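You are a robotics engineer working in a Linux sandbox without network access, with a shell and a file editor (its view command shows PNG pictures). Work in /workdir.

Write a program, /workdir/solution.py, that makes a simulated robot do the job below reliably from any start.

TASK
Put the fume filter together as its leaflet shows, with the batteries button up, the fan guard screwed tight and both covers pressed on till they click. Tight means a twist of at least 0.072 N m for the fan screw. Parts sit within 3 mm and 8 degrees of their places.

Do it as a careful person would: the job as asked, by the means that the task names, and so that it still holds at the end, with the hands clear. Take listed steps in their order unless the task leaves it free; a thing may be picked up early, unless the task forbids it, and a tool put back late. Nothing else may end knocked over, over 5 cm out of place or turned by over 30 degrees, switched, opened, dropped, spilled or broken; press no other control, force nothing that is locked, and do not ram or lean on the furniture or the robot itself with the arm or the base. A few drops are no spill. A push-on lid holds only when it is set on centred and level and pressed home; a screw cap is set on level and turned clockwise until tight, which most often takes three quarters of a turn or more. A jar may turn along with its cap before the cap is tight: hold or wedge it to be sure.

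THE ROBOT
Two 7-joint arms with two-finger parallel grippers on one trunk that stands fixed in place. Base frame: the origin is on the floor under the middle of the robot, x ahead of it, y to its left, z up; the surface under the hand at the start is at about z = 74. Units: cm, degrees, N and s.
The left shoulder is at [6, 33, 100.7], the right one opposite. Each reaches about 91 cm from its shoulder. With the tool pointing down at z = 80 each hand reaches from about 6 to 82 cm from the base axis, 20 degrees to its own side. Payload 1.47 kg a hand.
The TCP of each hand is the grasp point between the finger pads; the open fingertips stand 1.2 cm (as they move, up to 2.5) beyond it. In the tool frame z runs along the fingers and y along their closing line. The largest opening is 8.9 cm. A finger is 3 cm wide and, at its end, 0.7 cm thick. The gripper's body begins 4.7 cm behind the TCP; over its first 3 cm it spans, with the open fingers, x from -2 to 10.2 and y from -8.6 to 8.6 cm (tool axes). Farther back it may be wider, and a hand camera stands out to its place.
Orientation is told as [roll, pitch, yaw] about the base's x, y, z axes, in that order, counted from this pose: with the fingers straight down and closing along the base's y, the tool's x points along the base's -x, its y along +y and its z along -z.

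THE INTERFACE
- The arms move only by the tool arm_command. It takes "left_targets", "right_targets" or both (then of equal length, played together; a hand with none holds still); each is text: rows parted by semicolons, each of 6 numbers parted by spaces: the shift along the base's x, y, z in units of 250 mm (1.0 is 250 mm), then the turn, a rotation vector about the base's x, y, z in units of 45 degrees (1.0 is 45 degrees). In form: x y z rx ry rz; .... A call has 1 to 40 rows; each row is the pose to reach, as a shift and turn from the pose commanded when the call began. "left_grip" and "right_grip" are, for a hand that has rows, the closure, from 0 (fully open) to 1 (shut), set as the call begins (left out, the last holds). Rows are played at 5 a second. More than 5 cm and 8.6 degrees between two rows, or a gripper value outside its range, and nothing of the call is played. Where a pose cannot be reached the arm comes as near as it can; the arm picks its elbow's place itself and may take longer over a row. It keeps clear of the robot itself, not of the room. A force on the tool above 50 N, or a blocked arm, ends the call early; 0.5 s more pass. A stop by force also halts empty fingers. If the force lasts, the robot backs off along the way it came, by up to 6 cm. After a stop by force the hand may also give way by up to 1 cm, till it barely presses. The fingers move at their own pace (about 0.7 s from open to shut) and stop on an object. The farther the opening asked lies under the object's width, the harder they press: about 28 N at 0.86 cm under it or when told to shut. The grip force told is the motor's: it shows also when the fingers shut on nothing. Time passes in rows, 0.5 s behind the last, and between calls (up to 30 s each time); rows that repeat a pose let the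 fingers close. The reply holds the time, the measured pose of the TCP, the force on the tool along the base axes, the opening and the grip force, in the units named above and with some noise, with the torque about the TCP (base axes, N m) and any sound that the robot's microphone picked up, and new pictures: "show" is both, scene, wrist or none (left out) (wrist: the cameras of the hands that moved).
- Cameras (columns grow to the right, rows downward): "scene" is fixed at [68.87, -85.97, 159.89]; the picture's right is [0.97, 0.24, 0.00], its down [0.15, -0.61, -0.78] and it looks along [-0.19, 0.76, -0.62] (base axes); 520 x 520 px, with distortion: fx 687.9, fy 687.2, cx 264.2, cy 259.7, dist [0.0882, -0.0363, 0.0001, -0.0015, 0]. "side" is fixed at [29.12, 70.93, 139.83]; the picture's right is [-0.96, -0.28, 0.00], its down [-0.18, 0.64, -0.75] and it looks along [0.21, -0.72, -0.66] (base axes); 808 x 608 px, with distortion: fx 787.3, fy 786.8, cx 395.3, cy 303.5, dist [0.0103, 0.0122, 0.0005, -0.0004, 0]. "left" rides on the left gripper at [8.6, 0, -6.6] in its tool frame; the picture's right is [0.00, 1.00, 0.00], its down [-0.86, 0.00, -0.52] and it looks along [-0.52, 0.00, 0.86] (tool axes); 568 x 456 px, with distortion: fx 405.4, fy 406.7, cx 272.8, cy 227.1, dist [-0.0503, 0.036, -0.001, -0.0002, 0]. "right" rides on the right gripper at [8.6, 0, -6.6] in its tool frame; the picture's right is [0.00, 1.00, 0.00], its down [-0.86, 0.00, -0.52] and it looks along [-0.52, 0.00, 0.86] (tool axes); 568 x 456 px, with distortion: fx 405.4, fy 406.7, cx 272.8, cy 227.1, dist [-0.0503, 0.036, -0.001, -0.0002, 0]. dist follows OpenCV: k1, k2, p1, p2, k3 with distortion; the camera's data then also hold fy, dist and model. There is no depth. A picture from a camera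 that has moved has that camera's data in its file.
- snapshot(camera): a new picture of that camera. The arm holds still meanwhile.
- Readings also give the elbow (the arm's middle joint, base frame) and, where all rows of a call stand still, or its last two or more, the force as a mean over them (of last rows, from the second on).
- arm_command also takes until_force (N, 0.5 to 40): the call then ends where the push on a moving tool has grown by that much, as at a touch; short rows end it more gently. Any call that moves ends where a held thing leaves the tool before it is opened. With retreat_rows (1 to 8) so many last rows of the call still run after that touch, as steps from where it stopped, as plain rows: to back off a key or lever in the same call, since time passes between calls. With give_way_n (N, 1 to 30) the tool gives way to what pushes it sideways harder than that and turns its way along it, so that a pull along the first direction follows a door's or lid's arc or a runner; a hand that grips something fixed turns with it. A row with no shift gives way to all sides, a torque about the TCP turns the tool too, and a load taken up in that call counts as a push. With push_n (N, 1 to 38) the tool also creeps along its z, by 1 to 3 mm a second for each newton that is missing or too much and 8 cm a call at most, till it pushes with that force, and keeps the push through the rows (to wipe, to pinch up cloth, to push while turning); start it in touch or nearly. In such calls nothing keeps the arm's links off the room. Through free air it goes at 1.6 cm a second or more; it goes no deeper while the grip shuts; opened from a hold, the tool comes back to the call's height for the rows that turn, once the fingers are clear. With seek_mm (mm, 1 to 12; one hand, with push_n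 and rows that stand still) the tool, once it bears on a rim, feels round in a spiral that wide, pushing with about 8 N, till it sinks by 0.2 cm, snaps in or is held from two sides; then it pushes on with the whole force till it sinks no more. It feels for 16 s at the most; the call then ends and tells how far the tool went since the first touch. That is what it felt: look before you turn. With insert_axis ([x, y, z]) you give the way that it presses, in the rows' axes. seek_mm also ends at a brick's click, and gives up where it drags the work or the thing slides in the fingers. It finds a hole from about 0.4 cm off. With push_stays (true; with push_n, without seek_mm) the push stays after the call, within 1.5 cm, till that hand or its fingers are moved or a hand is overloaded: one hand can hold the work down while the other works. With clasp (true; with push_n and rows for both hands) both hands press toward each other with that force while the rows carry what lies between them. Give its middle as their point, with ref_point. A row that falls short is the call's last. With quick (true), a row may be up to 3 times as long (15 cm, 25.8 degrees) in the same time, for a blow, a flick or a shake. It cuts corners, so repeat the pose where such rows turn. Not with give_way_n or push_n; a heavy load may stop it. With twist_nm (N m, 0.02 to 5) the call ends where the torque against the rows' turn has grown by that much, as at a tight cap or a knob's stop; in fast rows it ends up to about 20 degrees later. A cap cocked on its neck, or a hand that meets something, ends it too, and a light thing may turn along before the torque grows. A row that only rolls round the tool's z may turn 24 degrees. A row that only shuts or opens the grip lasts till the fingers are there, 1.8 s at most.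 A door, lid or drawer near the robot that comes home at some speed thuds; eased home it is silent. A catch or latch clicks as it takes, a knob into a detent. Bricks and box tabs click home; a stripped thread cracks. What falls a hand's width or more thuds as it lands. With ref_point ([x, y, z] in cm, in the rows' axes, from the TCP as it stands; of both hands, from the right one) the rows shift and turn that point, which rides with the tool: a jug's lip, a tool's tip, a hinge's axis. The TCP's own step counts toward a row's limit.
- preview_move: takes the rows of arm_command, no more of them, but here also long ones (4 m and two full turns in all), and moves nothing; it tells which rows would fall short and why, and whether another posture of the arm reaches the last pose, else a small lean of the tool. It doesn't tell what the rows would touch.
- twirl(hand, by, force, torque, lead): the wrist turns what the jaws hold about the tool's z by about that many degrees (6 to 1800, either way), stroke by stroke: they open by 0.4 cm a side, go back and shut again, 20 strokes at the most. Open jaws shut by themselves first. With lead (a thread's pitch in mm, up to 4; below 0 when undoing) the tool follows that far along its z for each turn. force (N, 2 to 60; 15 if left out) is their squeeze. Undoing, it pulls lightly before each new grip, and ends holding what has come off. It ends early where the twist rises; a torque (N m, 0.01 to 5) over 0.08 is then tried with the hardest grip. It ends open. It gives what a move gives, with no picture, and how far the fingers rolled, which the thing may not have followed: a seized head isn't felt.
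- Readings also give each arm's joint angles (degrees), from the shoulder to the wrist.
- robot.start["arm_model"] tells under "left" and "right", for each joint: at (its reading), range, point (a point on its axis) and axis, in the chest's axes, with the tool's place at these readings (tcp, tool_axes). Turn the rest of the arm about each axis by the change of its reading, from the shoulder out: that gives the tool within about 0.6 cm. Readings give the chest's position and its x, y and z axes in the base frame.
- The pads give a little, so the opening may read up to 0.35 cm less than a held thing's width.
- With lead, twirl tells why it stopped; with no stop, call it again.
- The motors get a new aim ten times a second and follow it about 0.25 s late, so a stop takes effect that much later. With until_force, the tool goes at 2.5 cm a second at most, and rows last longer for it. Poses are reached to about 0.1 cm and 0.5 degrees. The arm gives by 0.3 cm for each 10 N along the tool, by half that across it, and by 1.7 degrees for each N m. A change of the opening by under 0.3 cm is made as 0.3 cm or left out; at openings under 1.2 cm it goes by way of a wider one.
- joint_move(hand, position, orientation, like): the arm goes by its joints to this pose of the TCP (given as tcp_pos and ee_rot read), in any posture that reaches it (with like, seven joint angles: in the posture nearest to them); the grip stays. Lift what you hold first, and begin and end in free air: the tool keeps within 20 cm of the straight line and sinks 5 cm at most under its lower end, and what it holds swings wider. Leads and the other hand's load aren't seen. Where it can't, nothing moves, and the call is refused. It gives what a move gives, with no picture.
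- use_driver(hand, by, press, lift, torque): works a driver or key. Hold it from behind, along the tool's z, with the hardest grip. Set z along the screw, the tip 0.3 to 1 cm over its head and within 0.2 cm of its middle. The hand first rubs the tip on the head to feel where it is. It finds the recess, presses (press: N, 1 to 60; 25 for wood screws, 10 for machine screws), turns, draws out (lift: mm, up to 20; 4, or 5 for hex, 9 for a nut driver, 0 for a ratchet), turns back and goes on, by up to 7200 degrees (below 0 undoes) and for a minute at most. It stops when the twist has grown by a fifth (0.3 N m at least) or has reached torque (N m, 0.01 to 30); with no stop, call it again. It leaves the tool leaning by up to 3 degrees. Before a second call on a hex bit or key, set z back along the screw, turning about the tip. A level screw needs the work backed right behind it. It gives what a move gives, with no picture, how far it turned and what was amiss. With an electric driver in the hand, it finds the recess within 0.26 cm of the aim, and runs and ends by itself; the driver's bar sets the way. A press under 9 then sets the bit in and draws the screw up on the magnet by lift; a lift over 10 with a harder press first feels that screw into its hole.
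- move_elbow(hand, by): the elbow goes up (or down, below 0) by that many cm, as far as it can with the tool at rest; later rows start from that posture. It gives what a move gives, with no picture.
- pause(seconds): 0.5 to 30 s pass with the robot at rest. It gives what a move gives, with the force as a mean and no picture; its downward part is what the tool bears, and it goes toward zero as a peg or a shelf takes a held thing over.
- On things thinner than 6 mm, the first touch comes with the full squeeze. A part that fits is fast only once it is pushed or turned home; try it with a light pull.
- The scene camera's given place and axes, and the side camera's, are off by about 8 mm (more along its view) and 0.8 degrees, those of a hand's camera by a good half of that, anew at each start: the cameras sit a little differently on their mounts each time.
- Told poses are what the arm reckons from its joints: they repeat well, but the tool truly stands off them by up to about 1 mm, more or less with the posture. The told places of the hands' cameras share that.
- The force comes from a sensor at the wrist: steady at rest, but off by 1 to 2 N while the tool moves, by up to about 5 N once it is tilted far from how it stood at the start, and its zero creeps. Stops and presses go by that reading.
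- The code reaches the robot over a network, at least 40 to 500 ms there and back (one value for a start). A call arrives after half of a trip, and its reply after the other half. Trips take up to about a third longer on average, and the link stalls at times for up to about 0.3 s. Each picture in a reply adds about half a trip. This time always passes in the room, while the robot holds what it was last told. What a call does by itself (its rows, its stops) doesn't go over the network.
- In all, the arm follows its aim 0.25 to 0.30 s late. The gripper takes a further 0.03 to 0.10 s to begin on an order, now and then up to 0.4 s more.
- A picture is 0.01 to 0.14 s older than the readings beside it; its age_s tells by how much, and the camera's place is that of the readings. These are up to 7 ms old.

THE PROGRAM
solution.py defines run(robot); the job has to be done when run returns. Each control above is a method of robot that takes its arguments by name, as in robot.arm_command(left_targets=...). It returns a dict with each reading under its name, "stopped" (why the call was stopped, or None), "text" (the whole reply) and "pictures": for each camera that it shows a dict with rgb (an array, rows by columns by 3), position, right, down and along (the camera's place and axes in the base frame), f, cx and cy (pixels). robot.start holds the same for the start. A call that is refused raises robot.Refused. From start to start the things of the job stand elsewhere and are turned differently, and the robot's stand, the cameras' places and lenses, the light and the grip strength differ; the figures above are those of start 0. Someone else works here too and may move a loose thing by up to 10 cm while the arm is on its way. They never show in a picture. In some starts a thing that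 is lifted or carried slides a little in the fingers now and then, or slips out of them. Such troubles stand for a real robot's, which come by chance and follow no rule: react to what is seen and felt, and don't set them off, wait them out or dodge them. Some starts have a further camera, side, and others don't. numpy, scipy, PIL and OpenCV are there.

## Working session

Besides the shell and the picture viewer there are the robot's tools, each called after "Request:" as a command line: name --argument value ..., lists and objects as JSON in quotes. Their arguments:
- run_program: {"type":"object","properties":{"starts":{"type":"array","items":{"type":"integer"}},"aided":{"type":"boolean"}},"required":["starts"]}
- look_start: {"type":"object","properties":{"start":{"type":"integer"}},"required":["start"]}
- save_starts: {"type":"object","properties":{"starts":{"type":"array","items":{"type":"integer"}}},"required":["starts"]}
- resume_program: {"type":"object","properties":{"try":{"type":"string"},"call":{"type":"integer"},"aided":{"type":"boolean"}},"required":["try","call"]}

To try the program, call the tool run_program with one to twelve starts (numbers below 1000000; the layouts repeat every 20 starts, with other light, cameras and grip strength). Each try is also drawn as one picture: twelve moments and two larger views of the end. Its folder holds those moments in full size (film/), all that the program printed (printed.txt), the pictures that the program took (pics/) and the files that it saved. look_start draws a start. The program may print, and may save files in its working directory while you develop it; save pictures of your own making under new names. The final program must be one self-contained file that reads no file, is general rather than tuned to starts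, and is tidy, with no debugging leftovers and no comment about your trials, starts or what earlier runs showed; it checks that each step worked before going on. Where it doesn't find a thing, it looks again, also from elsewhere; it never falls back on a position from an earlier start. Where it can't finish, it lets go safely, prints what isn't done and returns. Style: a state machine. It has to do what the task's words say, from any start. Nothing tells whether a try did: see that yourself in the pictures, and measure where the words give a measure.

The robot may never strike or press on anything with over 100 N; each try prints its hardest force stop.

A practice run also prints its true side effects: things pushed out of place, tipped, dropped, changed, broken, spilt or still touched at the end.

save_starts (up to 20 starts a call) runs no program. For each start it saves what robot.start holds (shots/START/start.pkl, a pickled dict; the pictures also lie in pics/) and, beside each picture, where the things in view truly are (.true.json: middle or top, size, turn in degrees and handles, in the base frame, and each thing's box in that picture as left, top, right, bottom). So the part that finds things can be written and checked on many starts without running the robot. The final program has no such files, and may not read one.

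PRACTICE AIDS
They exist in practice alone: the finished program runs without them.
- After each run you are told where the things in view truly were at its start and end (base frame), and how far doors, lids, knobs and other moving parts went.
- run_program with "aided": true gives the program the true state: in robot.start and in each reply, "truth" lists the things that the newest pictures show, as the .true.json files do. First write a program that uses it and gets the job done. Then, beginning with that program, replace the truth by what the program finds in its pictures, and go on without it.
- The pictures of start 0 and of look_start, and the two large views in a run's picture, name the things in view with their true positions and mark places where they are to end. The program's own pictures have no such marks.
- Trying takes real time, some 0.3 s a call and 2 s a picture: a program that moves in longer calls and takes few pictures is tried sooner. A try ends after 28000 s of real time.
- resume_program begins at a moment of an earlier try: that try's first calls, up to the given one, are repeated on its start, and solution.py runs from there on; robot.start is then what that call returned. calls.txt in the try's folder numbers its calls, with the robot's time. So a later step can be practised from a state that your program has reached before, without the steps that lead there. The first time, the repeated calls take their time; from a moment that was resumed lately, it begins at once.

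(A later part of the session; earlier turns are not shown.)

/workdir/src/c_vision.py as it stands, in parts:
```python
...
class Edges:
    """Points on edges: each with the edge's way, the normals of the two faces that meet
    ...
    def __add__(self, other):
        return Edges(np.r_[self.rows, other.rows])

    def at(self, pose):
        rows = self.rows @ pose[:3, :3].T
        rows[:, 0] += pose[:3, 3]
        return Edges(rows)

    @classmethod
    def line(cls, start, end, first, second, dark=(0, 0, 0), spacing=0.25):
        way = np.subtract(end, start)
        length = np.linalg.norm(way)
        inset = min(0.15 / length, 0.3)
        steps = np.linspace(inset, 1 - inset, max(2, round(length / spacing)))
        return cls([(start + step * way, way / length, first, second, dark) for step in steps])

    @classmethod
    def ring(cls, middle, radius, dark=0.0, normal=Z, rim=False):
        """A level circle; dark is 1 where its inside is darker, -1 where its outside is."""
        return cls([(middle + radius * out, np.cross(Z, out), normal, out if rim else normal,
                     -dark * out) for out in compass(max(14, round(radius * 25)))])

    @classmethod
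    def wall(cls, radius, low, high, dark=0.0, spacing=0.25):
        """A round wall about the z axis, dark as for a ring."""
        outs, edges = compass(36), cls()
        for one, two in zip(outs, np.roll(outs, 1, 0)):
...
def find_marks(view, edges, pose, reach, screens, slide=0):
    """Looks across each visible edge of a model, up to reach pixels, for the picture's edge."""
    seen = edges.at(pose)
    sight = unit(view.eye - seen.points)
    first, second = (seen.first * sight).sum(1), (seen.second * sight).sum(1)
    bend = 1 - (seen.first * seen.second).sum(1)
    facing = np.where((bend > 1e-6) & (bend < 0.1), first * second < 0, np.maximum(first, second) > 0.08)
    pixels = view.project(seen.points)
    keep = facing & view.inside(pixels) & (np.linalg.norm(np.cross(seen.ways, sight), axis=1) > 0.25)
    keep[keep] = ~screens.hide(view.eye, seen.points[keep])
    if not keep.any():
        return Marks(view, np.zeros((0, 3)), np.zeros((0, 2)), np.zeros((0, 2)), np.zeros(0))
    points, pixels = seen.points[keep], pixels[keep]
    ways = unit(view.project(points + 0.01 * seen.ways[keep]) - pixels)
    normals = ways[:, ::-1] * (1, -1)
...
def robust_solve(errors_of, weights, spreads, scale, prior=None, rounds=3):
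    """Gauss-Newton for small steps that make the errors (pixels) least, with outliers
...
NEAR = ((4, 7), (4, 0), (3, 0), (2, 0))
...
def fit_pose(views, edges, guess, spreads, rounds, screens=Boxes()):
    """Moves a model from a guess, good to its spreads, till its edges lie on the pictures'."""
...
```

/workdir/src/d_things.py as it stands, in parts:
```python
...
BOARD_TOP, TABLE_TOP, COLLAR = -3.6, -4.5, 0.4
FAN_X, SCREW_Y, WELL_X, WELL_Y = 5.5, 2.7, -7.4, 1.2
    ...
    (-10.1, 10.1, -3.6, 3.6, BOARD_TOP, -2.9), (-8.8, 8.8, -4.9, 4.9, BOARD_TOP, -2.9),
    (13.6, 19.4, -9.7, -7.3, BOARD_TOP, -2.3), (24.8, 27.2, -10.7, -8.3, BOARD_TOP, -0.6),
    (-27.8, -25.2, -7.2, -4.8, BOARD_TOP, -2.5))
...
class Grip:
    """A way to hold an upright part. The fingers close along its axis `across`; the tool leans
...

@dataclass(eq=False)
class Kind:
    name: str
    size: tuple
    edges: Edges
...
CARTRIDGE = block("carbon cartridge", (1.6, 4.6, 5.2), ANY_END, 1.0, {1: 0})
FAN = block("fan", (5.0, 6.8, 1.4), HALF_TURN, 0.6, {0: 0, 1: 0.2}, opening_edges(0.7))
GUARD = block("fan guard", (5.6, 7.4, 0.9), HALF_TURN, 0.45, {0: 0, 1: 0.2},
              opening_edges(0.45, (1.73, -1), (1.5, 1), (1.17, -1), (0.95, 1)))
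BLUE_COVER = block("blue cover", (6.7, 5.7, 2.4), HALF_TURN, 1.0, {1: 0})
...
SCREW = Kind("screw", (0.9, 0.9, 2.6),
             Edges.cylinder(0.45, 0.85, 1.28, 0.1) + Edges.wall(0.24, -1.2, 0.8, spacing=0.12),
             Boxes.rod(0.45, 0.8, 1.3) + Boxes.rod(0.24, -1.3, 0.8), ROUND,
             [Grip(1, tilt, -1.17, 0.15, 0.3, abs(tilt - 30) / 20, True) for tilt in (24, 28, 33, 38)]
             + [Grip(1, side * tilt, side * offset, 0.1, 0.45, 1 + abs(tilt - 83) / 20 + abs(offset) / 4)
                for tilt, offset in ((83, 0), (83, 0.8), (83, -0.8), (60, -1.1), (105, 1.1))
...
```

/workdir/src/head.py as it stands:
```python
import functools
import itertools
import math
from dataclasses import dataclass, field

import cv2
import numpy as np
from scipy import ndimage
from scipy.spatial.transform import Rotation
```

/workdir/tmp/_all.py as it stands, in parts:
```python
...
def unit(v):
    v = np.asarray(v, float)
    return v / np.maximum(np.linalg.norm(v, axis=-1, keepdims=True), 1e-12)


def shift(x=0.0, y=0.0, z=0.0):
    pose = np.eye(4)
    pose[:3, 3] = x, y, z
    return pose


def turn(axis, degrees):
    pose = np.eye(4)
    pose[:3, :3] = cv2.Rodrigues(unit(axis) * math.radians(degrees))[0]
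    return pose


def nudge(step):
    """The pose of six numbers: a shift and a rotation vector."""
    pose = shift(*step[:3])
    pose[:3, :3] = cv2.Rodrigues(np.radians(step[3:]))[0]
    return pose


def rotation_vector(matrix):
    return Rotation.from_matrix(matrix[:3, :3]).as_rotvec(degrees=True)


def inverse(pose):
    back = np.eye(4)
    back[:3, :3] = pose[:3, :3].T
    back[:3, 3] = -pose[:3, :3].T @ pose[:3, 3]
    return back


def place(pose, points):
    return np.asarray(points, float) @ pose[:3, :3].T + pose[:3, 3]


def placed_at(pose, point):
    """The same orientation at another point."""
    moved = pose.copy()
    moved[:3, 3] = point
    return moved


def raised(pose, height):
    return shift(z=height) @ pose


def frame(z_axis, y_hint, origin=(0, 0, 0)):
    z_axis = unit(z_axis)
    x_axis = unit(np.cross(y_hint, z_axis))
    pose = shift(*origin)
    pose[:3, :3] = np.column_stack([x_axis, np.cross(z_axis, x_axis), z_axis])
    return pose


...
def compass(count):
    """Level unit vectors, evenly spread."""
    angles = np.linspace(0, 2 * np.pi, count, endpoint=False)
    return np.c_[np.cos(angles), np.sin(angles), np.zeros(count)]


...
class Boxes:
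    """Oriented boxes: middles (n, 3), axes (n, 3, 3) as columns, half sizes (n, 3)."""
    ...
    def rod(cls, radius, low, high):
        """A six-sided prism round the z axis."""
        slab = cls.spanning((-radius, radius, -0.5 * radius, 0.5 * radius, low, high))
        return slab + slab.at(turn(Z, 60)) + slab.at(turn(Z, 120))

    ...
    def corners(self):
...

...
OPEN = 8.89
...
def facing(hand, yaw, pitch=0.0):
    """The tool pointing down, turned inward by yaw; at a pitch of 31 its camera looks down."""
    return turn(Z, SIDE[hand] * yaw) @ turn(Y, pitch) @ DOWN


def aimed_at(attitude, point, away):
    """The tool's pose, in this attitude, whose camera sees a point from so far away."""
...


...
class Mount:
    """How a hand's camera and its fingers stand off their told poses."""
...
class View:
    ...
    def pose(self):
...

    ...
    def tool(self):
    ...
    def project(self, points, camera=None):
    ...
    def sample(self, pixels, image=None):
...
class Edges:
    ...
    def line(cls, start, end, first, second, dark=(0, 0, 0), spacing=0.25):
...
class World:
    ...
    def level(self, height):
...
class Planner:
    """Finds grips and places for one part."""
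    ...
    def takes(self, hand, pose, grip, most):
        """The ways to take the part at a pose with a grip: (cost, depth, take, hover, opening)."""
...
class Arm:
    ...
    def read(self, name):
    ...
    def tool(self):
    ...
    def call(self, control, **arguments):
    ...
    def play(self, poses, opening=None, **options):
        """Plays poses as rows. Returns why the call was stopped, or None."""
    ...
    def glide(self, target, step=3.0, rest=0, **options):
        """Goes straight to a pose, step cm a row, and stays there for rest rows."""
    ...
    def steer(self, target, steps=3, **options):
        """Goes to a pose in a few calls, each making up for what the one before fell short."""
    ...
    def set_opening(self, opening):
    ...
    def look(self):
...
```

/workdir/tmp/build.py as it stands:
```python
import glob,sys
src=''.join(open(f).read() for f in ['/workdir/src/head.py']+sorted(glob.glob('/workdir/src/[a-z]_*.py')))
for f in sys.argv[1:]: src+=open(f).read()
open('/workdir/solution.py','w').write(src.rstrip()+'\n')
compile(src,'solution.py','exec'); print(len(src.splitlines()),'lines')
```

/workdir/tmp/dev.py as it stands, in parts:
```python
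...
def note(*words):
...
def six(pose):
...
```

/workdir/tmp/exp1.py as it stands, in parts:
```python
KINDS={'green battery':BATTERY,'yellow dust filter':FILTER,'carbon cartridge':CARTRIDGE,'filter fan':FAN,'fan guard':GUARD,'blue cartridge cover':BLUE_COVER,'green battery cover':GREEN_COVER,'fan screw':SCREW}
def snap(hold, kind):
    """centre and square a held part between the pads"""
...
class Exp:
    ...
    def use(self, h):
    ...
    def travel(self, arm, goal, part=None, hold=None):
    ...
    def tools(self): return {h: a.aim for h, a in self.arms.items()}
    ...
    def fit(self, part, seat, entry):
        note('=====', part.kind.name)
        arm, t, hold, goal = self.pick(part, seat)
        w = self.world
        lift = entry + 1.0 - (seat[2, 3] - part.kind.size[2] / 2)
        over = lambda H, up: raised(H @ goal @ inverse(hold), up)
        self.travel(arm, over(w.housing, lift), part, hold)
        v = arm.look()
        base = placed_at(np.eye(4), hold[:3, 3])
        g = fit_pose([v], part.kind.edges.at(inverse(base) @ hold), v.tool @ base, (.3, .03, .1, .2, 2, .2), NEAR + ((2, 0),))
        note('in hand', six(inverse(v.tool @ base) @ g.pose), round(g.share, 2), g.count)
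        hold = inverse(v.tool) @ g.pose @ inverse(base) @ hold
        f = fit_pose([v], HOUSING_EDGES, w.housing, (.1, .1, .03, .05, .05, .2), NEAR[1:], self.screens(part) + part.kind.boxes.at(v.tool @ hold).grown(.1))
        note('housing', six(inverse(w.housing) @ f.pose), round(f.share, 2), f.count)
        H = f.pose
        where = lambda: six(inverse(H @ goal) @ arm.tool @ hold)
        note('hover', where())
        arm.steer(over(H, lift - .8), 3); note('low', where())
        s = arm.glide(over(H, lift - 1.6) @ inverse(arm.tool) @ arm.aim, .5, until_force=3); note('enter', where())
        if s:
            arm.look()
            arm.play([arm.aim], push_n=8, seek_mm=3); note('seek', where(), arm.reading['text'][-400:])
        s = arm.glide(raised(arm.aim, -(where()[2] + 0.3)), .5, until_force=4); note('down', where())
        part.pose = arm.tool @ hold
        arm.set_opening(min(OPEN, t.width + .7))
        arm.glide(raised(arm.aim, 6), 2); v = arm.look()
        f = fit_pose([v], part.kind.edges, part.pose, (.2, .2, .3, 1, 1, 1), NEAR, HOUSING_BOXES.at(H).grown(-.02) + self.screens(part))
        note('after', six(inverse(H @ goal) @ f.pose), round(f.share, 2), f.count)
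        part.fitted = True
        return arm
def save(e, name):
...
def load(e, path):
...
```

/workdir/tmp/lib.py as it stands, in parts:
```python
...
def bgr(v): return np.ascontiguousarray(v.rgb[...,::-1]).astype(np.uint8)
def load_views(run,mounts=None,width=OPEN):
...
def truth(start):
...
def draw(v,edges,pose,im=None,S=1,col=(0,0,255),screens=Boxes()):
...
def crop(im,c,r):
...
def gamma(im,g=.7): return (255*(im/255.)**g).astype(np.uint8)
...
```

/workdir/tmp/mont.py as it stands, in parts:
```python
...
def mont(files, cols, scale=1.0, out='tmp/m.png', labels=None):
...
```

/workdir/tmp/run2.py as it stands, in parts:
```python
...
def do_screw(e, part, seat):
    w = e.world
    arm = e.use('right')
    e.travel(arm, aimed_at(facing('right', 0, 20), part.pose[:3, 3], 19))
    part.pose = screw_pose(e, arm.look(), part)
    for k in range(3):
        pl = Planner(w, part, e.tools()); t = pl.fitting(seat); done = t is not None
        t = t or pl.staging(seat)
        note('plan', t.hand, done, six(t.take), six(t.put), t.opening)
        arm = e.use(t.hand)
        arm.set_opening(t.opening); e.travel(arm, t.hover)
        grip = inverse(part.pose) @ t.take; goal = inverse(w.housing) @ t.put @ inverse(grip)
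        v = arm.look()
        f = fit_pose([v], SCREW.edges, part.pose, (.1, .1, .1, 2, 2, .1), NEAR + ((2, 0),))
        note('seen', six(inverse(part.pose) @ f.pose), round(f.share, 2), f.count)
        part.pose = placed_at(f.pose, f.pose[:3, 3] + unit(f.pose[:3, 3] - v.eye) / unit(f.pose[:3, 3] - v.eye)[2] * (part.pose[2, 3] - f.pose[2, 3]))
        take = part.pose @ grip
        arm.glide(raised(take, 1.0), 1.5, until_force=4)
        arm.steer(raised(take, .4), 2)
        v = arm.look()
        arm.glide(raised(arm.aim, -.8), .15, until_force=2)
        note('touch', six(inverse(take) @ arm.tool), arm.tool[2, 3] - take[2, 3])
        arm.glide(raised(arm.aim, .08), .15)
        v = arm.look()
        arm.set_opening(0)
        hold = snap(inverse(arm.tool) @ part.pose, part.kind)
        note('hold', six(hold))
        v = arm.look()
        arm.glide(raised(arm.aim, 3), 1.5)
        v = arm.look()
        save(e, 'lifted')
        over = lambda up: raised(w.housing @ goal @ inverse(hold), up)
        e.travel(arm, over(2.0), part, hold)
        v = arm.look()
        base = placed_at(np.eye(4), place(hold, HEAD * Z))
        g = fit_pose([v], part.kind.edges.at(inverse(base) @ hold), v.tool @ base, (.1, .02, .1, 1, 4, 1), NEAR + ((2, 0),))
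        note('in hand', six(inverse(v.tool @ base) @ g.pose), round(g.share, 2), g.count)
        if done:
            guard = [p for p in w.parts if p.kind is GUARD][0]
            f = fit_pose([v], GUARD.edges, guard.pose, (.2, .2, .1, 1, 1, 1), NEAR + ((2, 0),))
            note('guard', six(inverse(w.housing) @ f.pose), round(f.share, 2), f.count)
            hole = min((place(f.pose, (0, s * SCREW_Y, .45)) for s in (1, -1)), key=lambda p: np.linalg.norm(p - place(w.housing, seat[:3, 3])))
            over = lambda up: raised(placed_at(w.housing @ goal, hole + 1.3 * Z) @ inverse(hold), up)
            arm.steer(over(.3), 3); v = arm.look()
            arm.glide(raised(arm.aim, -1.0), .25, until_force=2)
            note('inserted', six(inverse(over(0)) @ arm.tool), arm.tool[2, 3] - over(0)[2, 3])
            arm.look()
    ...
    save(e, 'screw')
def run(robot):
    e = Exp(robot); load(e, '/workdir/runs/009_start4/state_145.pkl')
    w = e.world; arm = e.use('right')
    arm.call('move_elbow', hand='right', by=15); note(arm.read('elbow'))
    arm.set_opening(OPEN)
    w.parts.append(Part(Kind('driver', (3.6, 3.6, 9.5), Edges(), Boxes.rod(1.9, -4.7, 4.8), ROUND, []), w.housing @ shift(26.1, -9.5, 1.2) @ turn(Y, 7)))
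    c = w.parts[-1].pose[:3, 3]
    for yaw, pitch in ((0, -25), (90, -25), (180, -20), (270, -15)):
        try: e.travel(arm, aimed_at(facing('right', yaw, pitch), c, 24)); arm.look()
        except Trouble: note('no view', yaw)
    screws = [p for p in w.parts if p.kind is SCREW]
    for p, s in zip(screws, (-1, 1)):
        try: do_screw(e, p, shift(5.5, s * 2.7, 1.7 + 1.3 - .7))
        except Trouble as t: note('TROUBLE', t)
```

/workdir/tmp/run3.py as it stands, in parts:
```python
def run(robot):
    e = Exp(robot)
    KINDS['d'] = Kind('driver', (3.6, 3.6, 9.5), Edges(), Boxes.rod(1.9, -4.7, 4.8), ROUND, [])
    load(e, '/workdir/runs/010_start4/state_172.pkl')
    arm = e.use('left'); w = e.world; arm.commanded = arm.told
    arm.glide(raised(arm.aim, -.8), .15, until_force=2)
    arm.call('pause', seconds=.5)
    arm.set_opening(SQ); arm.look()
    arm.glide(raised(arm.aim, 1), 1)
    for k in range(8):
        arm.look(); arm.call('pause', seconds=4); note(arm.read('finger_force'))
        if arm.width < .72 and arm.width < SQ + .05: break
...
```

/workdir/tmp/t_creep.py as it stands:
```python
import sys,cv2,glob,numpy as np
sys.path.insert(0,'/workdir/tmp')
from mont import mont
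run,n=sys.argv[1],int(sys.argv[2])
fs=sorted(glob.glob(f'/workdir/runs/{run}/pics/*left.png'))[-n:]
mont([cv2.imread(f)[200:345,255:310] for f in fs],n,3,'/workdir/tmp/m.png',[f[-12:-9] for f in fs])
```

```bash
cd /workdir; cut -c1-160 runs/012_start4/log.txt | grep -v look; python3 tmp/t_creep.py 012_start4 9
```

```text
  #173 t=303.0 l arm_comma n=6 {'until_force': 2} p=[50.74, 4.75, 77.74] r=[0.1, 45.2, 79.6] f=[-0.2, -1.2, -0.1] w=2.72 j3=-121.7  row 5 (left hand): the force
  #174 t=304.3 l pause n=1 {'seconds': 0.5} p=[50.74, 4.75, 77.74] r=[0.1, 45.2, 79.6] f=[-0.2, -1.3, -0.5] w=2.72 j3=-121.7  
  #175 t=305.8 l arm_comma n=1 {'left_grip': 1.0} p=[50.73, 4.75, 77.74] r=[0.1, 45.2, 79.6] f=[-0.2, -1.2, -0.3] w=0.88 j3=-121.7  
  #177 t=307.3 l arm_comma n=1 {} p=[50.71, 4.77, 78.71] r=[0.1, 45.2, 79.7] f=[-0.4, -1.0, -0.3] w=0.88 j3=-120.6  
  #179 t=312.6 l pause n=1 {'seconds': 4} p=[50.73, 4.76, 78.71] r=[0.1, 45.2, 79.6] f=[-0.2, -1.0, -0.2] w=0.88 j3=-120.6  
27.3
  #181 t=318.0 l pause n=1 {'seconds': 4} p=[50.73, 4.76, 78.71] r=[0.1, 45.2, 79.6] f=[-0.5, -0.9, -0.2] w=0.88 j3=-120.6  
27.6
  #183 t=323.3 l pause n=1 {'seconds': 4} p=[50.73, 4.76, 78.71] r=[0.1, 45.2, 79.6] f=[-0.3, -1.1, -0.2] w=0.88 j3=-120.6  
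27.7
  #185 t=328.6 l pause n=1 {'seconds': 4} p=[50.73, 4.76, 78.71] r=[0.1, 45.2, 79.6] f=[-0.4, -1.1, -0.3] w=0.88 j3=-120.6  
27.8
  #187 t=334.0 l pause n=1 {'seconds': 4} p=[50.73, 4.76, 78.71] r=[0.1, 45.2, 79.6] f=[-0.3, -1.1, -0.3] w=0.88 j3=-120.6  
27.8
  #189 t=339.3 l pause n=1 {'seconds': 4} p=[50.73, 4.76, 78.71] r=[0.1, 45.2, 79.6] f=[-0.1, -1.1, -0.4] w=0.88 j3=-120.6  
27.8
  #191 t=344.6 l pause n=1 {'seconds': 4} p=[50.73, 4.76, 78.71] r=[0.1, 45.2, 79.6] f=[-0.2, -1.1, -0.4] w=0.88 j3=-120.6  
27.5
  #193 t=349.9 l pause n=1 {'seconds': 4} p=[50.73, 4.76, 78.71] r=[0.1, 45.2, 79.6] f=[-0.1, -1.0, -0.4] w=0.88 j3=-120.6  
28.0
```

View /workdir/tmp/m.png

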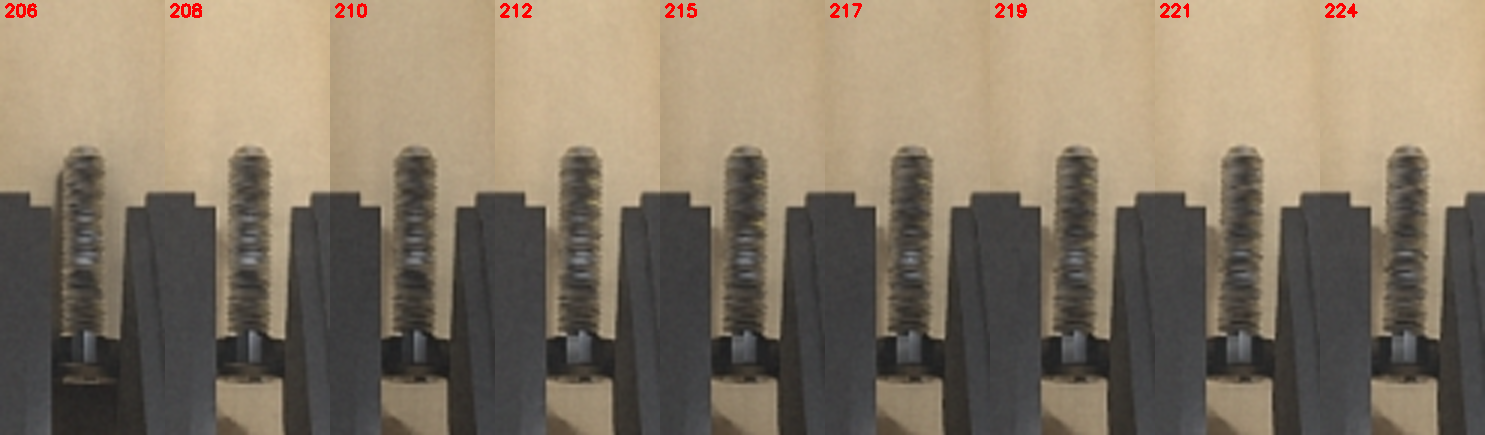

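```bash
cd /workdir/tmp; cat >> lib.py <<'E'

def state(path):
    H,active,housing,leaflet,parts,arms,calls=pickle.load(open('/workdir/runs/'+path,'rb'))
    return H,{h:Mount(c,t) for h,(c,t,_) in arms.items()},parts
E
cat > t_d2.py <<'E'
from lib import *
H,M,parts=state('010_start4/state_172.pkl'); H=H['right']
V={v.name:v for v in load_views('010_start4',M)}
ims=[]
for n in ('181r','183r','186r','188r'):
    v=V[n]; c=place(H,(26.0,-9.5,0))
    d=unit((v.eye-c)*(1,1,0)); d=H[:3,:3]@np.round(H[:3,:3].T@d)
    P=frame(d,Z,c)
    S=40
    xs,ys=np.arange(-4,4,1/S),np.arange(7.5,-4.5,-1/S)
    pts=place(P,np.stack([*np.meshgrid(xs,ys),np.zeros((len(ys),len(xs)))],-1))
    im=gamma(np.ascontiguousarray(v.sample(v.project(pts))[...,::-1]).astype(np.uint8))
    for k in range(-4,8):
        cv2.line(im,(0,int((7.5-k)*S)),(20,int((7.5-k)*S)),(255,0,0)); cv2.putText(im,str(k),(22,int((7.5-k)*S)+4),0,.4,(255,0,0))
    for k in range(-3,4): cv2.line(im,(int((k+4)*S),0),(int((k+4)*S),480),(255,0,0) if k==0 else (255,200,200))
    ims.append(im); print(n,H[:3,:3].T@P[:3,0],place(inverse(H),v.eye))
mont(ims,4,1.25,'m.png')
E
python3 t_d2.py; grep -h -A12 "stubby" ../shots/*/pics/000_scene.true.json | tr -d ' \n' | head -c 300; python3 - <<'E'
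import sys; sys.path.insert(0,'/workdir/tmp')
from lib import *
for s in range(20):
    T=truth(s); H=[t for t in T if t['kind']=='H'][0]['centre']
    for t in T:
        if t['kind']=='driver': print(s,np.subtract(t['centre'],H).round(1),t['yaw'],t['tilt'],t['size'],np.subtract(t['handles'][0],H).round(1))
E
```

```text
181r [1. 0. 0.] [ 25.623 -29.904  14.824]
183r [ 0.    -1.     0.001] [ 5.61  -9.059 14.777]
186r [-1. -0. -0.] [26.493  9.797 16.508]
188r [-0.     1.    -0.001] [43.846 -9.749 18.21 ]
{"time_s":0.0,"things":[{"name":"greenbattery","centre":[44.2,-1.2,77.5],"size":[1.8,1.8,5.2],"yaw":-69.0,"tilt":0,"foot_top_z":[74.9,80.1],"box":[243,289,254,316]},{"name":"greenbattery","centre":[44.0,34.9,77.5],"size":[1.8,1.8,5.2],"yaw":62.0,"tilt":0,"foot_top_z":[74.9,80.1],"box":[286,179,295,20 [ -9.5 -26.1   2.8] 95.0 83 [9.5, 3.6, 3.3] [ -9.5 -26.5   5.4]
1 [ -9.5 -26.1   2.8] 95.0 83 [9.5, 3.6, 3.3] [ -9.5 -26.5   5.4]
2 [ -9.5 -26.2   2.8] 95.0 83 [9.5, 3.6, 3.3] [ -9.5 -26.5   5.4]
3 [ -9.5 -26.1   2.8] 95.0 83 [9.5, 3.6, 3.3] [ -9.5 -26.5   5.4]
4 [ -9.5 -26.1   2.8] 95.0 83 [9.5, 3.6, 3.3] [ -9.5 -26.5   5.4]
5 [ -9.5 -26.1   2.8] 95.0 83 [9.5, 3.6, 3.3] [ -9.5 -26.5   5.4]
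6 [ -9.5 -26.1   2.8] 95.0 83 [9.5, 3.6, 3.3] [ -9.5 -26.5   5.4]
7 [ -9.5 -26.1   2.8] 95.0 83 [9.5, 3.6, 3.3] [ -9.5 -26.5   5.4]
8 [ -9.5 -26.2   2.8] 95.0 83 [9.5, 3.6, 3.3] [ -9.5 -26.5   5.4]
9 [ -9.5 -26.2   2.8] 95.0 83 [9.5, 3.6, 3.3] [ -9.5 -26.5   5.4]
10 [ -9.5 -26.1   2.8] 95.0 83 [9.5, 3.6, 3.3] [ -9.5 -26.5   5.4]
11 [ -9.5 -26.1   2.8] 95.0 83 [9.5, 3.6, 3.3] [ -9.5 -26.5   5.4]
12 [ -9.5 -26.2   2.8] 95.0 83 [9.5, 3.6, 3.3] [ -9.5 -26.5   5.4]
13 [ -9.5 -26.1   2.8] 95.0 83 [9.5, 3.6, 3.3] [ -9.5 -26.5   5.4]
14 [ -9.5 -26.1   2.8] 95.0 83 [9.5, 3.6, 3.3] [ -9.5 -26.5   5.4]
15 [ -9.5 -26.1   2.8] 95.0 83 [9.5, 3.6, 3.3] [ -9.5 -26.5   5.4]
16 [ -9.5 -26.2   2.8] 95.0 83 [9.5, 3.6, 3.3] [ -9.5 -26.5   5.4]
17 [ -9.5 -26.2   2.8] 95.0 83 [9.5, 3.6, 3.3] [ -9.5 -26.5   5.4]
18 [ -9.5 -26.1   2.8] 95.0 83 [9.5, 3.6, 3.3] [ -9.5 -26.5   5.4]
19 [ -9.5 -26.1   2.8] 95.0 83 [9.5, 3.6, 3.3] [ -9.5 -26.5   5.4]
```

View /workdir/tmp/m.png

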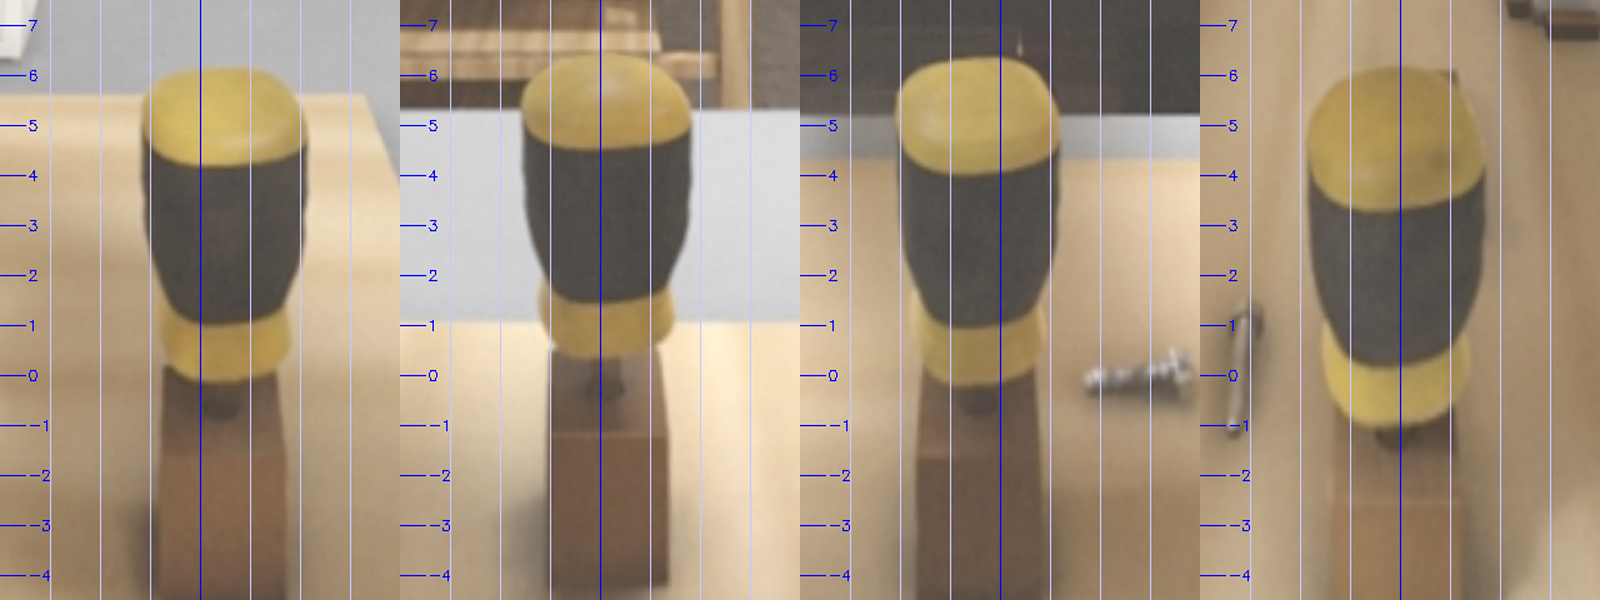

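```bash
cd /workdir; python3 - <<'E'
import re
p='src/c_vision.py'; s=open(p).read()
s=s.replace('''    @classmethod
    def rectangle(''','''    @classmethod
    def skin(cls, loops):
        """A smooth body through loops of points, which run anticlockwise and from below."""
        along, upward = np.roll(loops, -1, 1) - loops, np.diff(loops, axis=0)
        faces, none = unit(np.cross(along[:-1] + along[1:], upward)), np.zeros_like(upward)
        ribs = np.stack([loops[:-1] + upward / 2, unit(upward), faces, np.roll(faces, 1, 1), none], 2)
        hoops = np.stack([(loops + along / 2)[1:-1], unit(along[1:-1]), faces[1:], faces[:-1], none[1:]], 2)
        return cls(ribs) + cls(hoops)

    @classmethod
    def rectangle(''')
s=s.replace("(bend < 0.1)","(bend < 0.2)")
open(p,'w').write(s)
p='src/d_things.py'; s=open(p).read()
s=s.replace("(24.8, 27.2, -10.7, -8.3, BOARD_TOP, -0.6)","(25.3, 27.7, -10.7, -8.3, BOARD_TOP, -0.6)")
s=s.replace('''

@dataclass(eq=False)
class Part:''','''

def handle_edges():
    """The driver's handle: square with round corners."""
    outs = compass(36)
    outs /= (np.abs(outs) ** 2.66).sum(1, keepdims=True) ** (1 / 2.66)
    heights = np.r_[np.linspace(-0.2, 4.0, 18), 4.2, 4.35, 4.5, 4.6, 4.68, 4.73, 4.75]
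    radii = np.interp(heights, *HANDLE_PROFILE)
    return Edges.skin(radii[:, None, None] * outs + heights[:, None, None] * Z)


HANDLE_PROFILE = ((-0.2, 0.05, 0.3, 0.7, 1.25, 1.85, 2.45, 3.75, 4.0, 4.2, 4.35, 4.5, 4.6, 4.68, 4.73, 4.75),
                  (1.2, 1.3, 1.28, 1.2, 1.38, 1.55, 1.62, 1.62, 1.59, 1.52, 1.41, 1.22, 1.0, 0.7, 0.35, 0.02))
DRIVER_TIP = -4.75
DRIVER = Kind("screwdriver", (3.25, 3.25, 9.5), handle_edges() + Edges.wall(0.25, -3.9, -0.4),
              Boxes.rod(1.7, 1.4, 4.75) + Boxes.rod(1.35, -0.3, 1.4) + Boxes.rod(0.3, DRIVER_TIP, -0.3),
              [turn(Z, yaw) for yaw in range(0, 360, 90)],
              [Grip(1, tilt, 0, 1.0 - abs(tilt) / 60, 2.4 - abs(tilt) / 40, abs(tilt) / 20, True)
               for tilt in (0, 30, -30, 45, -45, 60, -60)], 2.9)
STAND = shift(26.5, -9.5, BOARD_TOP - DRIVER_TIP)


@dataclass(eq=False)
class Part:''')
open(p,'w').write(s)
E
cd tmp; cat > t_d3.py <<'E'
from lib import *
H,M,parts=state('010_start4/state_172.pkl'); H=H['right']
V={v.name:v for v in load_views('010_start4',M)}
vs=[V[n] for n in ('181r','183r','186r','188r')]
E=handle_edges()
for yaw in (0,22,45,-22):
    f=fit_pose(vs,E,H@STAND@turn(Z,yaw),(.3,.3,.2,3,3,30),NEAR+((2,0),)*3)
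    print(six:=np.r_[(inverse(H)@f.pose)[:3,3],rotation_vector(inverse(H)@f.pose)],f.share,f.count)
    if yaw==0: P=f.pose
for v in vs:
    f=fit_pose([v],E,H@STAND,(.2,.2,.02,1,1,30),NEAR+((2,0),)*3); print(np.r_[(inverse(H)@f.pose)[:3,3],rotation_vector(inverse(H)@f.pose)],f.share,f.count)
ims=[crop(draw(v,DRIVER.edges,P,gamma(cv2.resize(bgr(v),None,fx=3,fy=3,interpolation=2)),3),v.project(P[:3,3]+Z)*3,200) for v in vs]
mont(ims,4,1,'m.png')
E
python3 t_d3.py
```

```text
[26.469 -9.499  1.175  1.791 -0.397 10.444] 0.41276143679286575 531
[26.478 -9.543  1.179  1.486 -0.38  17.543] 0.39404947410850455 543
[26.464 -9.521  1.181  1.918 -0.137 20.564] 0.38861038848644 524
[26.48  -9.582  1.124  1.902 -0.596  1.288] 0.3852199355908929 538
[26.457 -9.569  1.156  0.142 -0.047  5.81 ] 0.5643668897224196 132
[26.236 -9.594  1.146 -0.011 -0.405 18.758] 0.4391815185546875 130
[26.426 -9.586  1.155  0.045  0.373  3.354] 0.4965294795249825 134
[26.718 -9.671  1.149 -0.77   0.443 19.231] 0.4573482015858526 138
```

View /workdir/tmp/m.png

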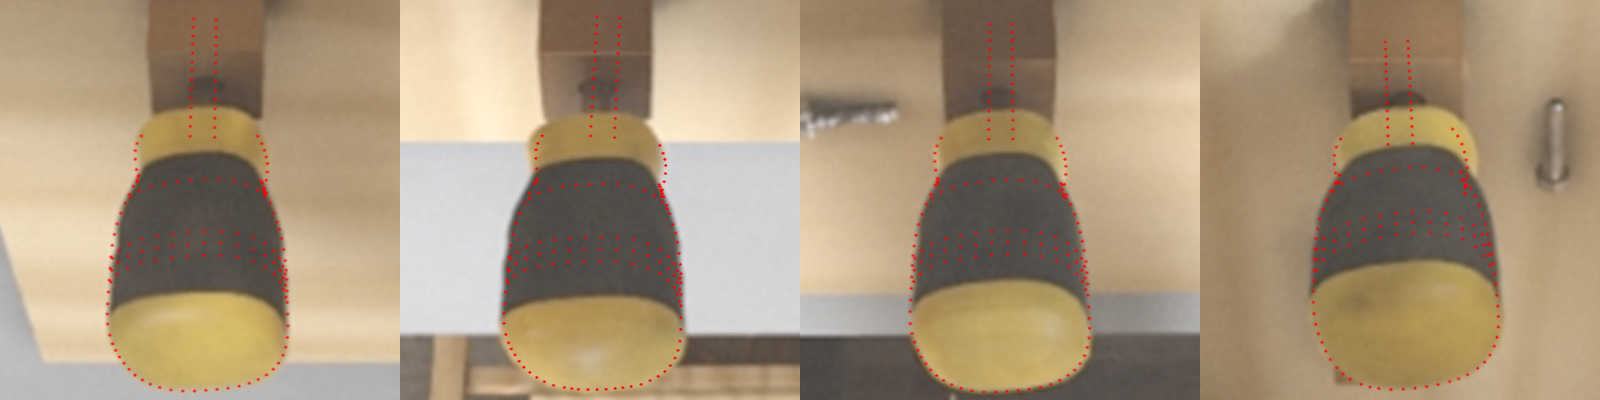

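```bash
cd /workdir; python3 - <<'E'
p='src/c_vision.py'; s=open(p).read()
a=s.index("    @classmethod\n    def skin"); b=s.index("    @classmethod\n    def rectangle(")
s=s[:a]+'''    @classmethod
    def skin(cls, loops, borders):
        """A smooth body through loops of points, which run anticlockwise and from below.
        borders gives the darker side for the loops at which its colour changes."""
        along, upward = np.roll(loops, -1, 1) - loops, np.diff(loops, axis=0)
        faces, none = unit(np.cross(along[:-1] + along[1:], upward)), np.zeros_like(upward)
        middles, along = loops + along / 2, unit(along)
        hoops = np.stack([middles[1:-1], along[1:-1], faces[1:], faces[:-1], none[1:]], 2)
        edges = (cls(np.stack([loops[:-1] + upward / 2, unit(upward), faces, np.roll(faces, 1, 1), none], 2))
                 + cls(hoops[(faces[1:] * faces[:-1]).sum(2) < 0.9995]))
        for k, dark in borders.items():
            edges += cls(np.stack([middles[k], along[k], faces[k], faces[k], dark * upward[k]], 1))
        return edges

'''+s[b:]
open(p,'w').write(s)
E
cd tmp; cat > t_d3.py <<'E'
from lib import *
from scipy.optimize import least_squares
H,M,parts=state('010_start4/state_172.pkl'); H=H['right']
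V={v.name:v for v in load_views('010_start4',M)}
vs=[V[n] for n in ('181r','183r','186r','188r')]
hs=np.array([-.25,0.05,.3,.6,.9,1.2,1.5,1.8,2.1,2.4,2.7,3.0,3.3,3.7,4.0,4.25,4.45,4.6,4.7,4.75])
r0=np.interp(hs,*HANDLE_PROFILE)
def loops(p):
    outs=compass(36); n=p[0]; outs/=(np.abs(outs)**n).sum(1,keepdims=True)**(1/n)
    h=hs.copy(); h[3]+=p[1]; h[13]+=p[2]; h[14:]+=p[3]*np.linspace(.3,1,6)
    r=r0+np.interp(hs,[0,.6,1.2,2,3,4,4.6,4.75],list(p[4:11])+[0])
    return r[:,None,None]*outs+h[:,None,None]*Z,h,r
mk=lambda p:Edges.skin(loops(p)[0],{3:1,13:-1})
p=np.r_[2.66,np.zeros(10)]; P=H@STAND@turn(Z,5)
for it in range(8):
    E=mk(p); f=fit_pose(vs,E,P,(.3,.3,.001,3,3,30),((4,4),(3,0),(2,0)) if it<2 else ((2,0),)*2); P=f.pose
    idx=[[np.abs(E.points-q).sum(1).argmin() for q in m.points] for m in f.marks]
    def res(d):
        E2=mk(p+d[:11]); 
        if len(E2.points)!=len(E.points): 
            pts=np.array([E2.points[np.abs(E2.points-q).sum(1).argmin()] for q in E.points])
        else: pts=E2.points
        return np.concatenate([((m.view.project(place(P@nudge(d[11:]),pts[i]))-m.pixels)*m.normals).sum(1) for m,i in zip(f.marks,idx)])
    d=robust_solve(res,np.concatenate([m.weights for m in f.marks]),[.3]+[.1]*10+[.3,.3,.001,2,2,10],1.2)
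    p=p+d[:11]; P=P@nudge(d[11:]); print(p.round(2),np.r_[(inverse(H)@P)[:3,3],rotation_vector(inverse(H)@P)].round(2),round(f.share,2),f.count)
print(loops(p)[1].round(2).tolist(),loops(p)[2].round(2).tolist())
E=mk(p)
ims=[crop(draw(v,E,P,gamma(cv2.resize(bgr(v),None,fx=3,fy=3,interpolation=2)),3),v.project(P[:3,3]+Z)*3,200) for v in vs]
mont(ims,4,1,'m.png')
E
sed -i 's/return Edges.skin(radii\[:, None, None\] \* outs + heights\[:, None, None\] \* Z)/return Edges.skin(radii[:, None, None] * outs + heights[:, None, None] * Z, {})/' ../src/d_things.py; python3 t_d3.py
```

```text
[ 2.66  0.12  0.16  0.01  0.02  0.01  0.05  0.01 -0.01  0.02  0.05] [26.47 -9.59  1.15  0.57 -0.28 10.83] 0.44 393
[ 2.75  0.17  0.22  0.    0.02  0.02  0.04  0.02 -0.02  0.02  0.06] [26.47 -9.59  1.15  0.22  0.03 11.5 ] 0.7 391
[ 2.8   0.17  0.25 -0.    0.03  0.03  0.03  0.02 -0.04  0.02  0.06] [26.46 -9.6   1.15 -0.23  0.18 11.04] 0.72 395
[ 2.81  0.17  0.25 -0.    0.04  0.03  0.03  0.01 -0.05  0.02  0.06] [26.46 -9.59  1.15 -0.15  0.19 11.29] 0.76 393
[ 2.8   0.17  0.25 -0.    0.04  0.03  0.03  0.01 -0.05  0.02  0.07] [26.46 -9.58  1.15 -0.12  0.2  11.45] 0.77 392
[ 2.79  0.17  0.25 -0.01  0.04  0.03  0.03  0.   -0.05  0.02  0.07] [26.46 -9.58  1.15 -0.09  0.2  11.56] 0.76 394
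[ 2.79  0.18  0.25 -0.01  0.04  0.03  0.03  0.   -0.05  0.02  0.07] [26.46 -9.58  1.15 -0.09  0.2  11.53] 0.77 393
[ 2.79  0.17  0.25 -0.01  0.04  0.03  0.03 -0.   -0.05  0.02  0.07] [26.46 -9.58  1.15 -0.08  0.2  11.54] 0.77 393
[-0.25, 0.05, 0.3, 0.77, 0.9, 1.2, 1.5, 1.8, 2.1, 2.4, 2.7, 3.0, 3.3, 3.95, 4.0, 4.25, 4.45, 4.6, 4.69, 4.74] [1.24, 1.34, 1.31, 1.25, 1.29, 1.39, 1.47, 1.54, 1.57, 1.59, 1.58, 1.57, 1.59, 1.62, 1.61, 1.53, 1.34, 1.07, 0.58, 0.02]
```

View /workdir/tmp/m.png

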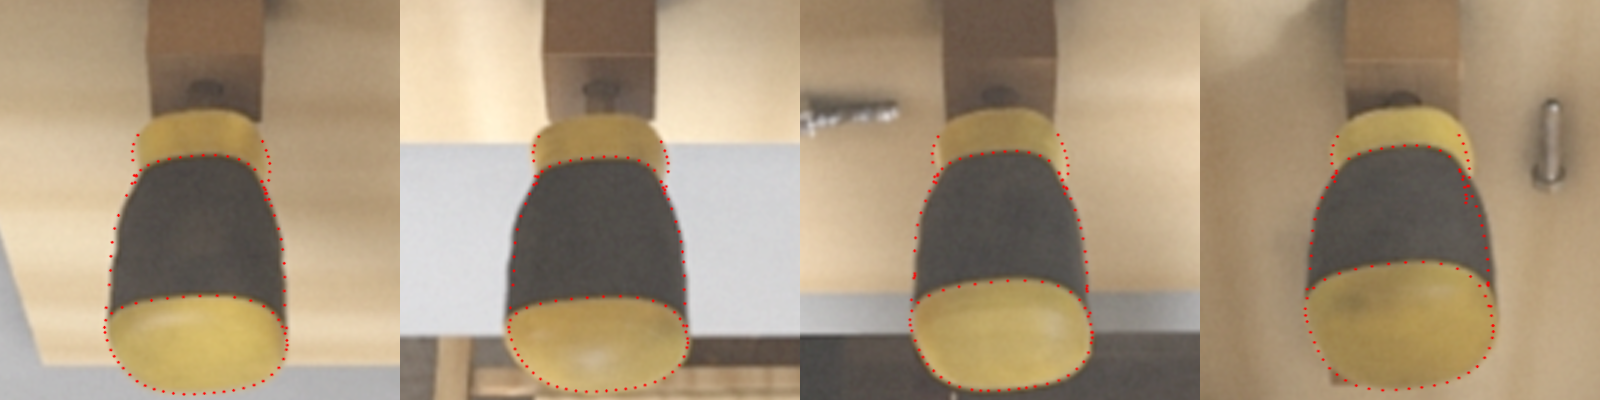

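```bash
cd /workdir; python3 - <<'E'
p='src/d_things.py'; s=open(p).read()
a=s.index("def handle_edges():"); b=s.index("DRIVER_TIP = -4.75")
s=s[:a]+'''def handle_edges():
    """The driver's handle: square with round corners, black between a yellow collar and cap."""
    heights = np.array([-0.25, 0.05, 0.3, 0.77, 1.0, 1.25, 1.5, 1.8, 2.1, 2.4, 2.7, 3.0, 3.3, 3.6,
                        3.95, 4.25, 4.45, 4.6, 4.69, 4.74])
    radii = np.array([1.24, 1.34, 1.31, 1.25, 1.32, 1.41, 1.47, 1.54, 1.57, 1.59, 1.59, 1.59, 1.59, 1.6,
                      1.61, 1.53, 1.34, 1.07, 0.58, 0.02])
    outs = compass(36)
    outs = outs / (np.abs(outs) ** 2.8).sum(1, keepdims=True) ** (1 / 2.8) * (0.97, 1.03, 1)
    return Edges.skin(radii[:, None, None] * outs + heights[:, None, None] * Z, {3: 1, 14: -1})


'''+s[b:]
s=s.replace('(3.25, 3.25, 9.5)','(3.1, 3.3, 9.5)').replace("[turn(Z, yaw) for yaw in range(0, 360, 90)],\n              [Grip(1, tilt, 0, 1.0 - abs(tilt) / 60, 2.4 - abs(tilt) / 40, abs(tilt) / 20, True)\n               for tilt in (0, 30, -30, 45, -45, 60, -60)], 2.9)","HALF_TURN,\n              [Grip(axis, tilt, 0, 1.0 - abs(tilt) / 60, 2.2 - abs(tilt) / 40, abs(tilt) / 20, True)\n               for axis in (0, 1) for tilt in (0, 30, -30, 45, -45, 60, -60)], 2.9)")
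open(p,'w').write(s)
s=open('tmp/run2.py').read()
s=s[:s.index('def run(robot)')]
s=s.replace("    e.travel(arm, aimed_at(facing('right', 0, 20), part.pose[:3, 3], 19))\n","""    for yaw in (0, 90, 180):
        try: e.travel(arm, aimed_at(facing('right', yaw, 10), part.pose[:3, 3], 22)); break
        except Trouble: pass
""").replace("        arm.glide(raised(arm.aim, .08), .15)\n        v = arm.look()\n","").replace("        v = arm.look()\n        arm.glide(raised(arm.aim, -.8)","        arm.glide(raised(arm.aim, -.8)").replace("        v = arm.look()\n        arm.glide(raised(arm.aim, 3), 1.5)\n        v = arm.look()\n        save(e, 'lifted')\n","        arm.glide(raised(arm.aim, 3), 1.5)\n")
s=s.replace("        hold = snap(inverse(arm.tool) @ part.pose, part.kind)\n","        hold = snap(inverse(raised(arm.tool, part.pose[2, 3] * 0 + take[2, 3] - arm.tool[2, 3])) @ part.pose, part.kind)\n")
s=s.replace("        if done:\n            guard","        hold = inverse(v.tool) @ g.pose @ inverse(base) @ hold\n        if done:\n            guard")
s+='''
KINDS['d'] = DRIVER
def do_driver(e):
    w = e.world; arm = e.use('right'); d = [p for p in w.parts if p.kind is DRIVER][0]
    pl = Planner(w, d, e.tools())
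    ways = [(c, g, take, hover, op) for g in DRIVER.grips if g.tilt == 0 for c, depth, take, hover, op in pl.takes('right', d.pose, g, g.most)]
    c, g, take, hover, op = min(ways, key=lambda x: x[0])
    arm.set_opening(op + 1); e.travel(arm, raised(hover, 1))
    grip = inverse(d.pose) @ take
    v = arm.look()
    f = fit_pose([v], handle_edges(), d.pose, (.2, .2, .02, .5, .5, 15), NEAR + ((2, 0),) * 2)
    note('driver', six(inverse(w.housing) @ f.pose), f.share, f.count)
    d.pose = shift(*f.pose[:3, 3]) @ turn(Z, rotation_vector(f.pose)[2]); home = d.pose.copy()
    arm.glide(raised(d.pose @ grip, 4), 1.5); arm.steer(raised(d.pose @ grip, 3.3), 2)
    arm.glide(raised(arm.aim, -3.3), 1.0, until_force=4)
    arm.set_opening(0); arm.play([arm.aim] * 2)
    hold = snap(inverse(arm.tool) @ d.pose, DRIVER); note('hold', six(hold))
    arm.glide(raised(arm.aim, 5), 1.5); arm.look()
    save(e, 'driver lifted')
    guard = [p for p in w.parts if p.kind is GUARD][0]
    for side in (-1, 1):
        head = place(w.housing, (FAN_X, side * SCREW_Y, 2.6))
        over = lambda up: placed_at(facing('right', 90), head + up * Z - facing('right', 90)[:3, :3] @ place(hold, DRIVER_TIP * Z))
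        e.travel(arm, over(2.5), d, hold); v = arm.look()
        f = fit_pose([v], GUARD.edges, guard.pose, (.2, .2, .1, 1, 1, 1), NEAR + ((2, 0),))
        note('guard', six(inverse(w.housing) @ f.pose), round(f.share, 2), f.count)
        head = min((place(f.pose, (0, s * SCREW_Y, .45)) for s in (1, -1)), key=lambda p: np.linalg.norm(p - head)); head[2] = w.level(2.6)
        arm.steer(over(.7), 3); arm.look()
        for k in range(3):
            arm.call('use_driver', hand='right', by=3600, press=10, lift=4, torque=0.1); note(arm.reading['text'].split('chest axes')[1])
            arm.commanded = arm.told; note('tip', place(inverse(w.housing) @ arm.tool @ hold, DRIVER_TIP * Z)); arm.look()
            if arm.reading['stopped']: break
        arm.glide(raised(arm.aim, 3), 1.0); arm.look(); save(e, 'driven')
    back = lambda up: raised(home @ inverse(hold), up)
    e.travel(arm, back(4.5), d, hold); arm.look(); arm.steer(back(3.4), 3); arm.look()
    arm.glide(raised(arm.aim, -3.6), .5, until_force=4); note('back', arm.tool[2, 3] - back(0)[2, 3])
    arm.set_opening(5); arm.glide(raised(arm.aim, 7), 2); arm.look(); save(e, 'driver back')
def run(robot):
    e = Exp(robot); load(e, '/workdir/runs/009_start4/state_145.pkl')
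    w = e.world; arm = e.use('right')
    arm.set_opening(OPEN)
    w.parts.append(Part(DRIVER, w.housing @ STAND))
    screws = [p for p in w.parts if p.kind is SCREW]
    for p, s in zip(screws, (-1, 1)):
        try: do_screw(e, p, shift(5.5, s * 2.7, 1.7 + 1.3 - .7))
        except Trouble as t: note('TROUBLE', t)
        p.pose = w.housing @ shift(5.5, s * 2.7, 1.3)
    do_driver(e)
'''
open('tmp/run2.py','w').write(s)
E
python3 tmp/build.py tmp/dev.py tmp/exp1.py tmp/run2.py
```

```text
1349 lines
```

Request:
resume_program --try "009_start4" --call 145

```text
start 4: the program ran to its end; ended at 475 s after 92 calls; force stops 0; side effects: none; picture: runs/013_start4/film.png
truly, at the start (base frame, cm): green battery middle [53.9, 17.4, 77.5], turned 15.0 degrees; green battery middle [47.7, 19.2, 77.5], turned 31.0 degrees; yellow dust filter middle [55.5, 34.0, 77.5], turned -90.0 degrees; carbon cartridge middle [48.0, 12.3, 77.5], turned -90.0 degrees; carbon cartridge middle [62.1, 35.4, 77.5], turned -41.0 degrees; filter fan middle [42.9, 1.9, 75.6], turned -71.0 degrees; fan guard middle [68.2, -20.1, 75.3], turned -108.0 degrees; fan screw middle [50.4, 2.6, 75.2], turned -30.0 degrees; fan screw middle [48.4, -15.1, 75.2], turned -21.0 degrees; green battery cover middle [63.9, 27.5, 76.1], turned 121.0 degrees; blue cartridge cover middle [42.9, 26.2, 76.1], turned -64.0 degrees; stubby screwdriver middle [52.0, -18.6, 79.7], turned 95.0 degrees; fume filter parts board middle [56.0, 7.5, 75.9], turned -90.0 degrees; fume filter housing middle [61.5, 7.5, 76.9], turned -90.0 degrees; folded teal t-shirt middle [57.6, 59.1, 76.9], turned -89.0 degrees; folded teal t-shirt middle [59.3, 59.6, 74.9], turned -91.0 degrees
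truly, at the end (base frame, cm): green battery middle [60.3, 15.0, 77.9], turned 13.0 degrees; green battery middle [62.7, 15.0, 77.9], turned -59.0 degrees; yellow dust filter middle [61.5, 12.0, 77.9], turned -91.0 degrees; carbon cartridge middle [61.5, 10.1, 77.9], turned -91.0 degrees; carbon cartridge middle [61.4, 7.9, 77.9], turned -90.0 degrees; filter fan middle [61.4, 2.1, 79.2], turned -91.0 degrees; fan guard middle [56.4, -18.3, 76.9], turned -78.0 degrees; fan screw middle [48.7, 2.1, 75.2], turned 94.0 degrees; fan screw middle [58.7, -3.1, 75.6], turned -36.0 degrees; green battery cover middle [63.8, 27.6, 76.1], turned 120.0 degrees; blue cartridge cover middle [42.8, 26.3, 76.1], turned -64.0 degrees; stubby screwdriver middle [55.9, -18.1, 82.2], turned 176.0 degrees; fume filter parts board middle [55.9, 7.6, 75.9], turned -90.0 degrees; fume filter housing middle [61.4, 7.6, 76.9], turned -90.0 degrees; folded teal t-shirt middle [57.6, 59.1, 76.9], turned -89.0 degrees; folded teal t-shirt middle [59.3, 59.6, 74.9], turned -91.0 degrees
```

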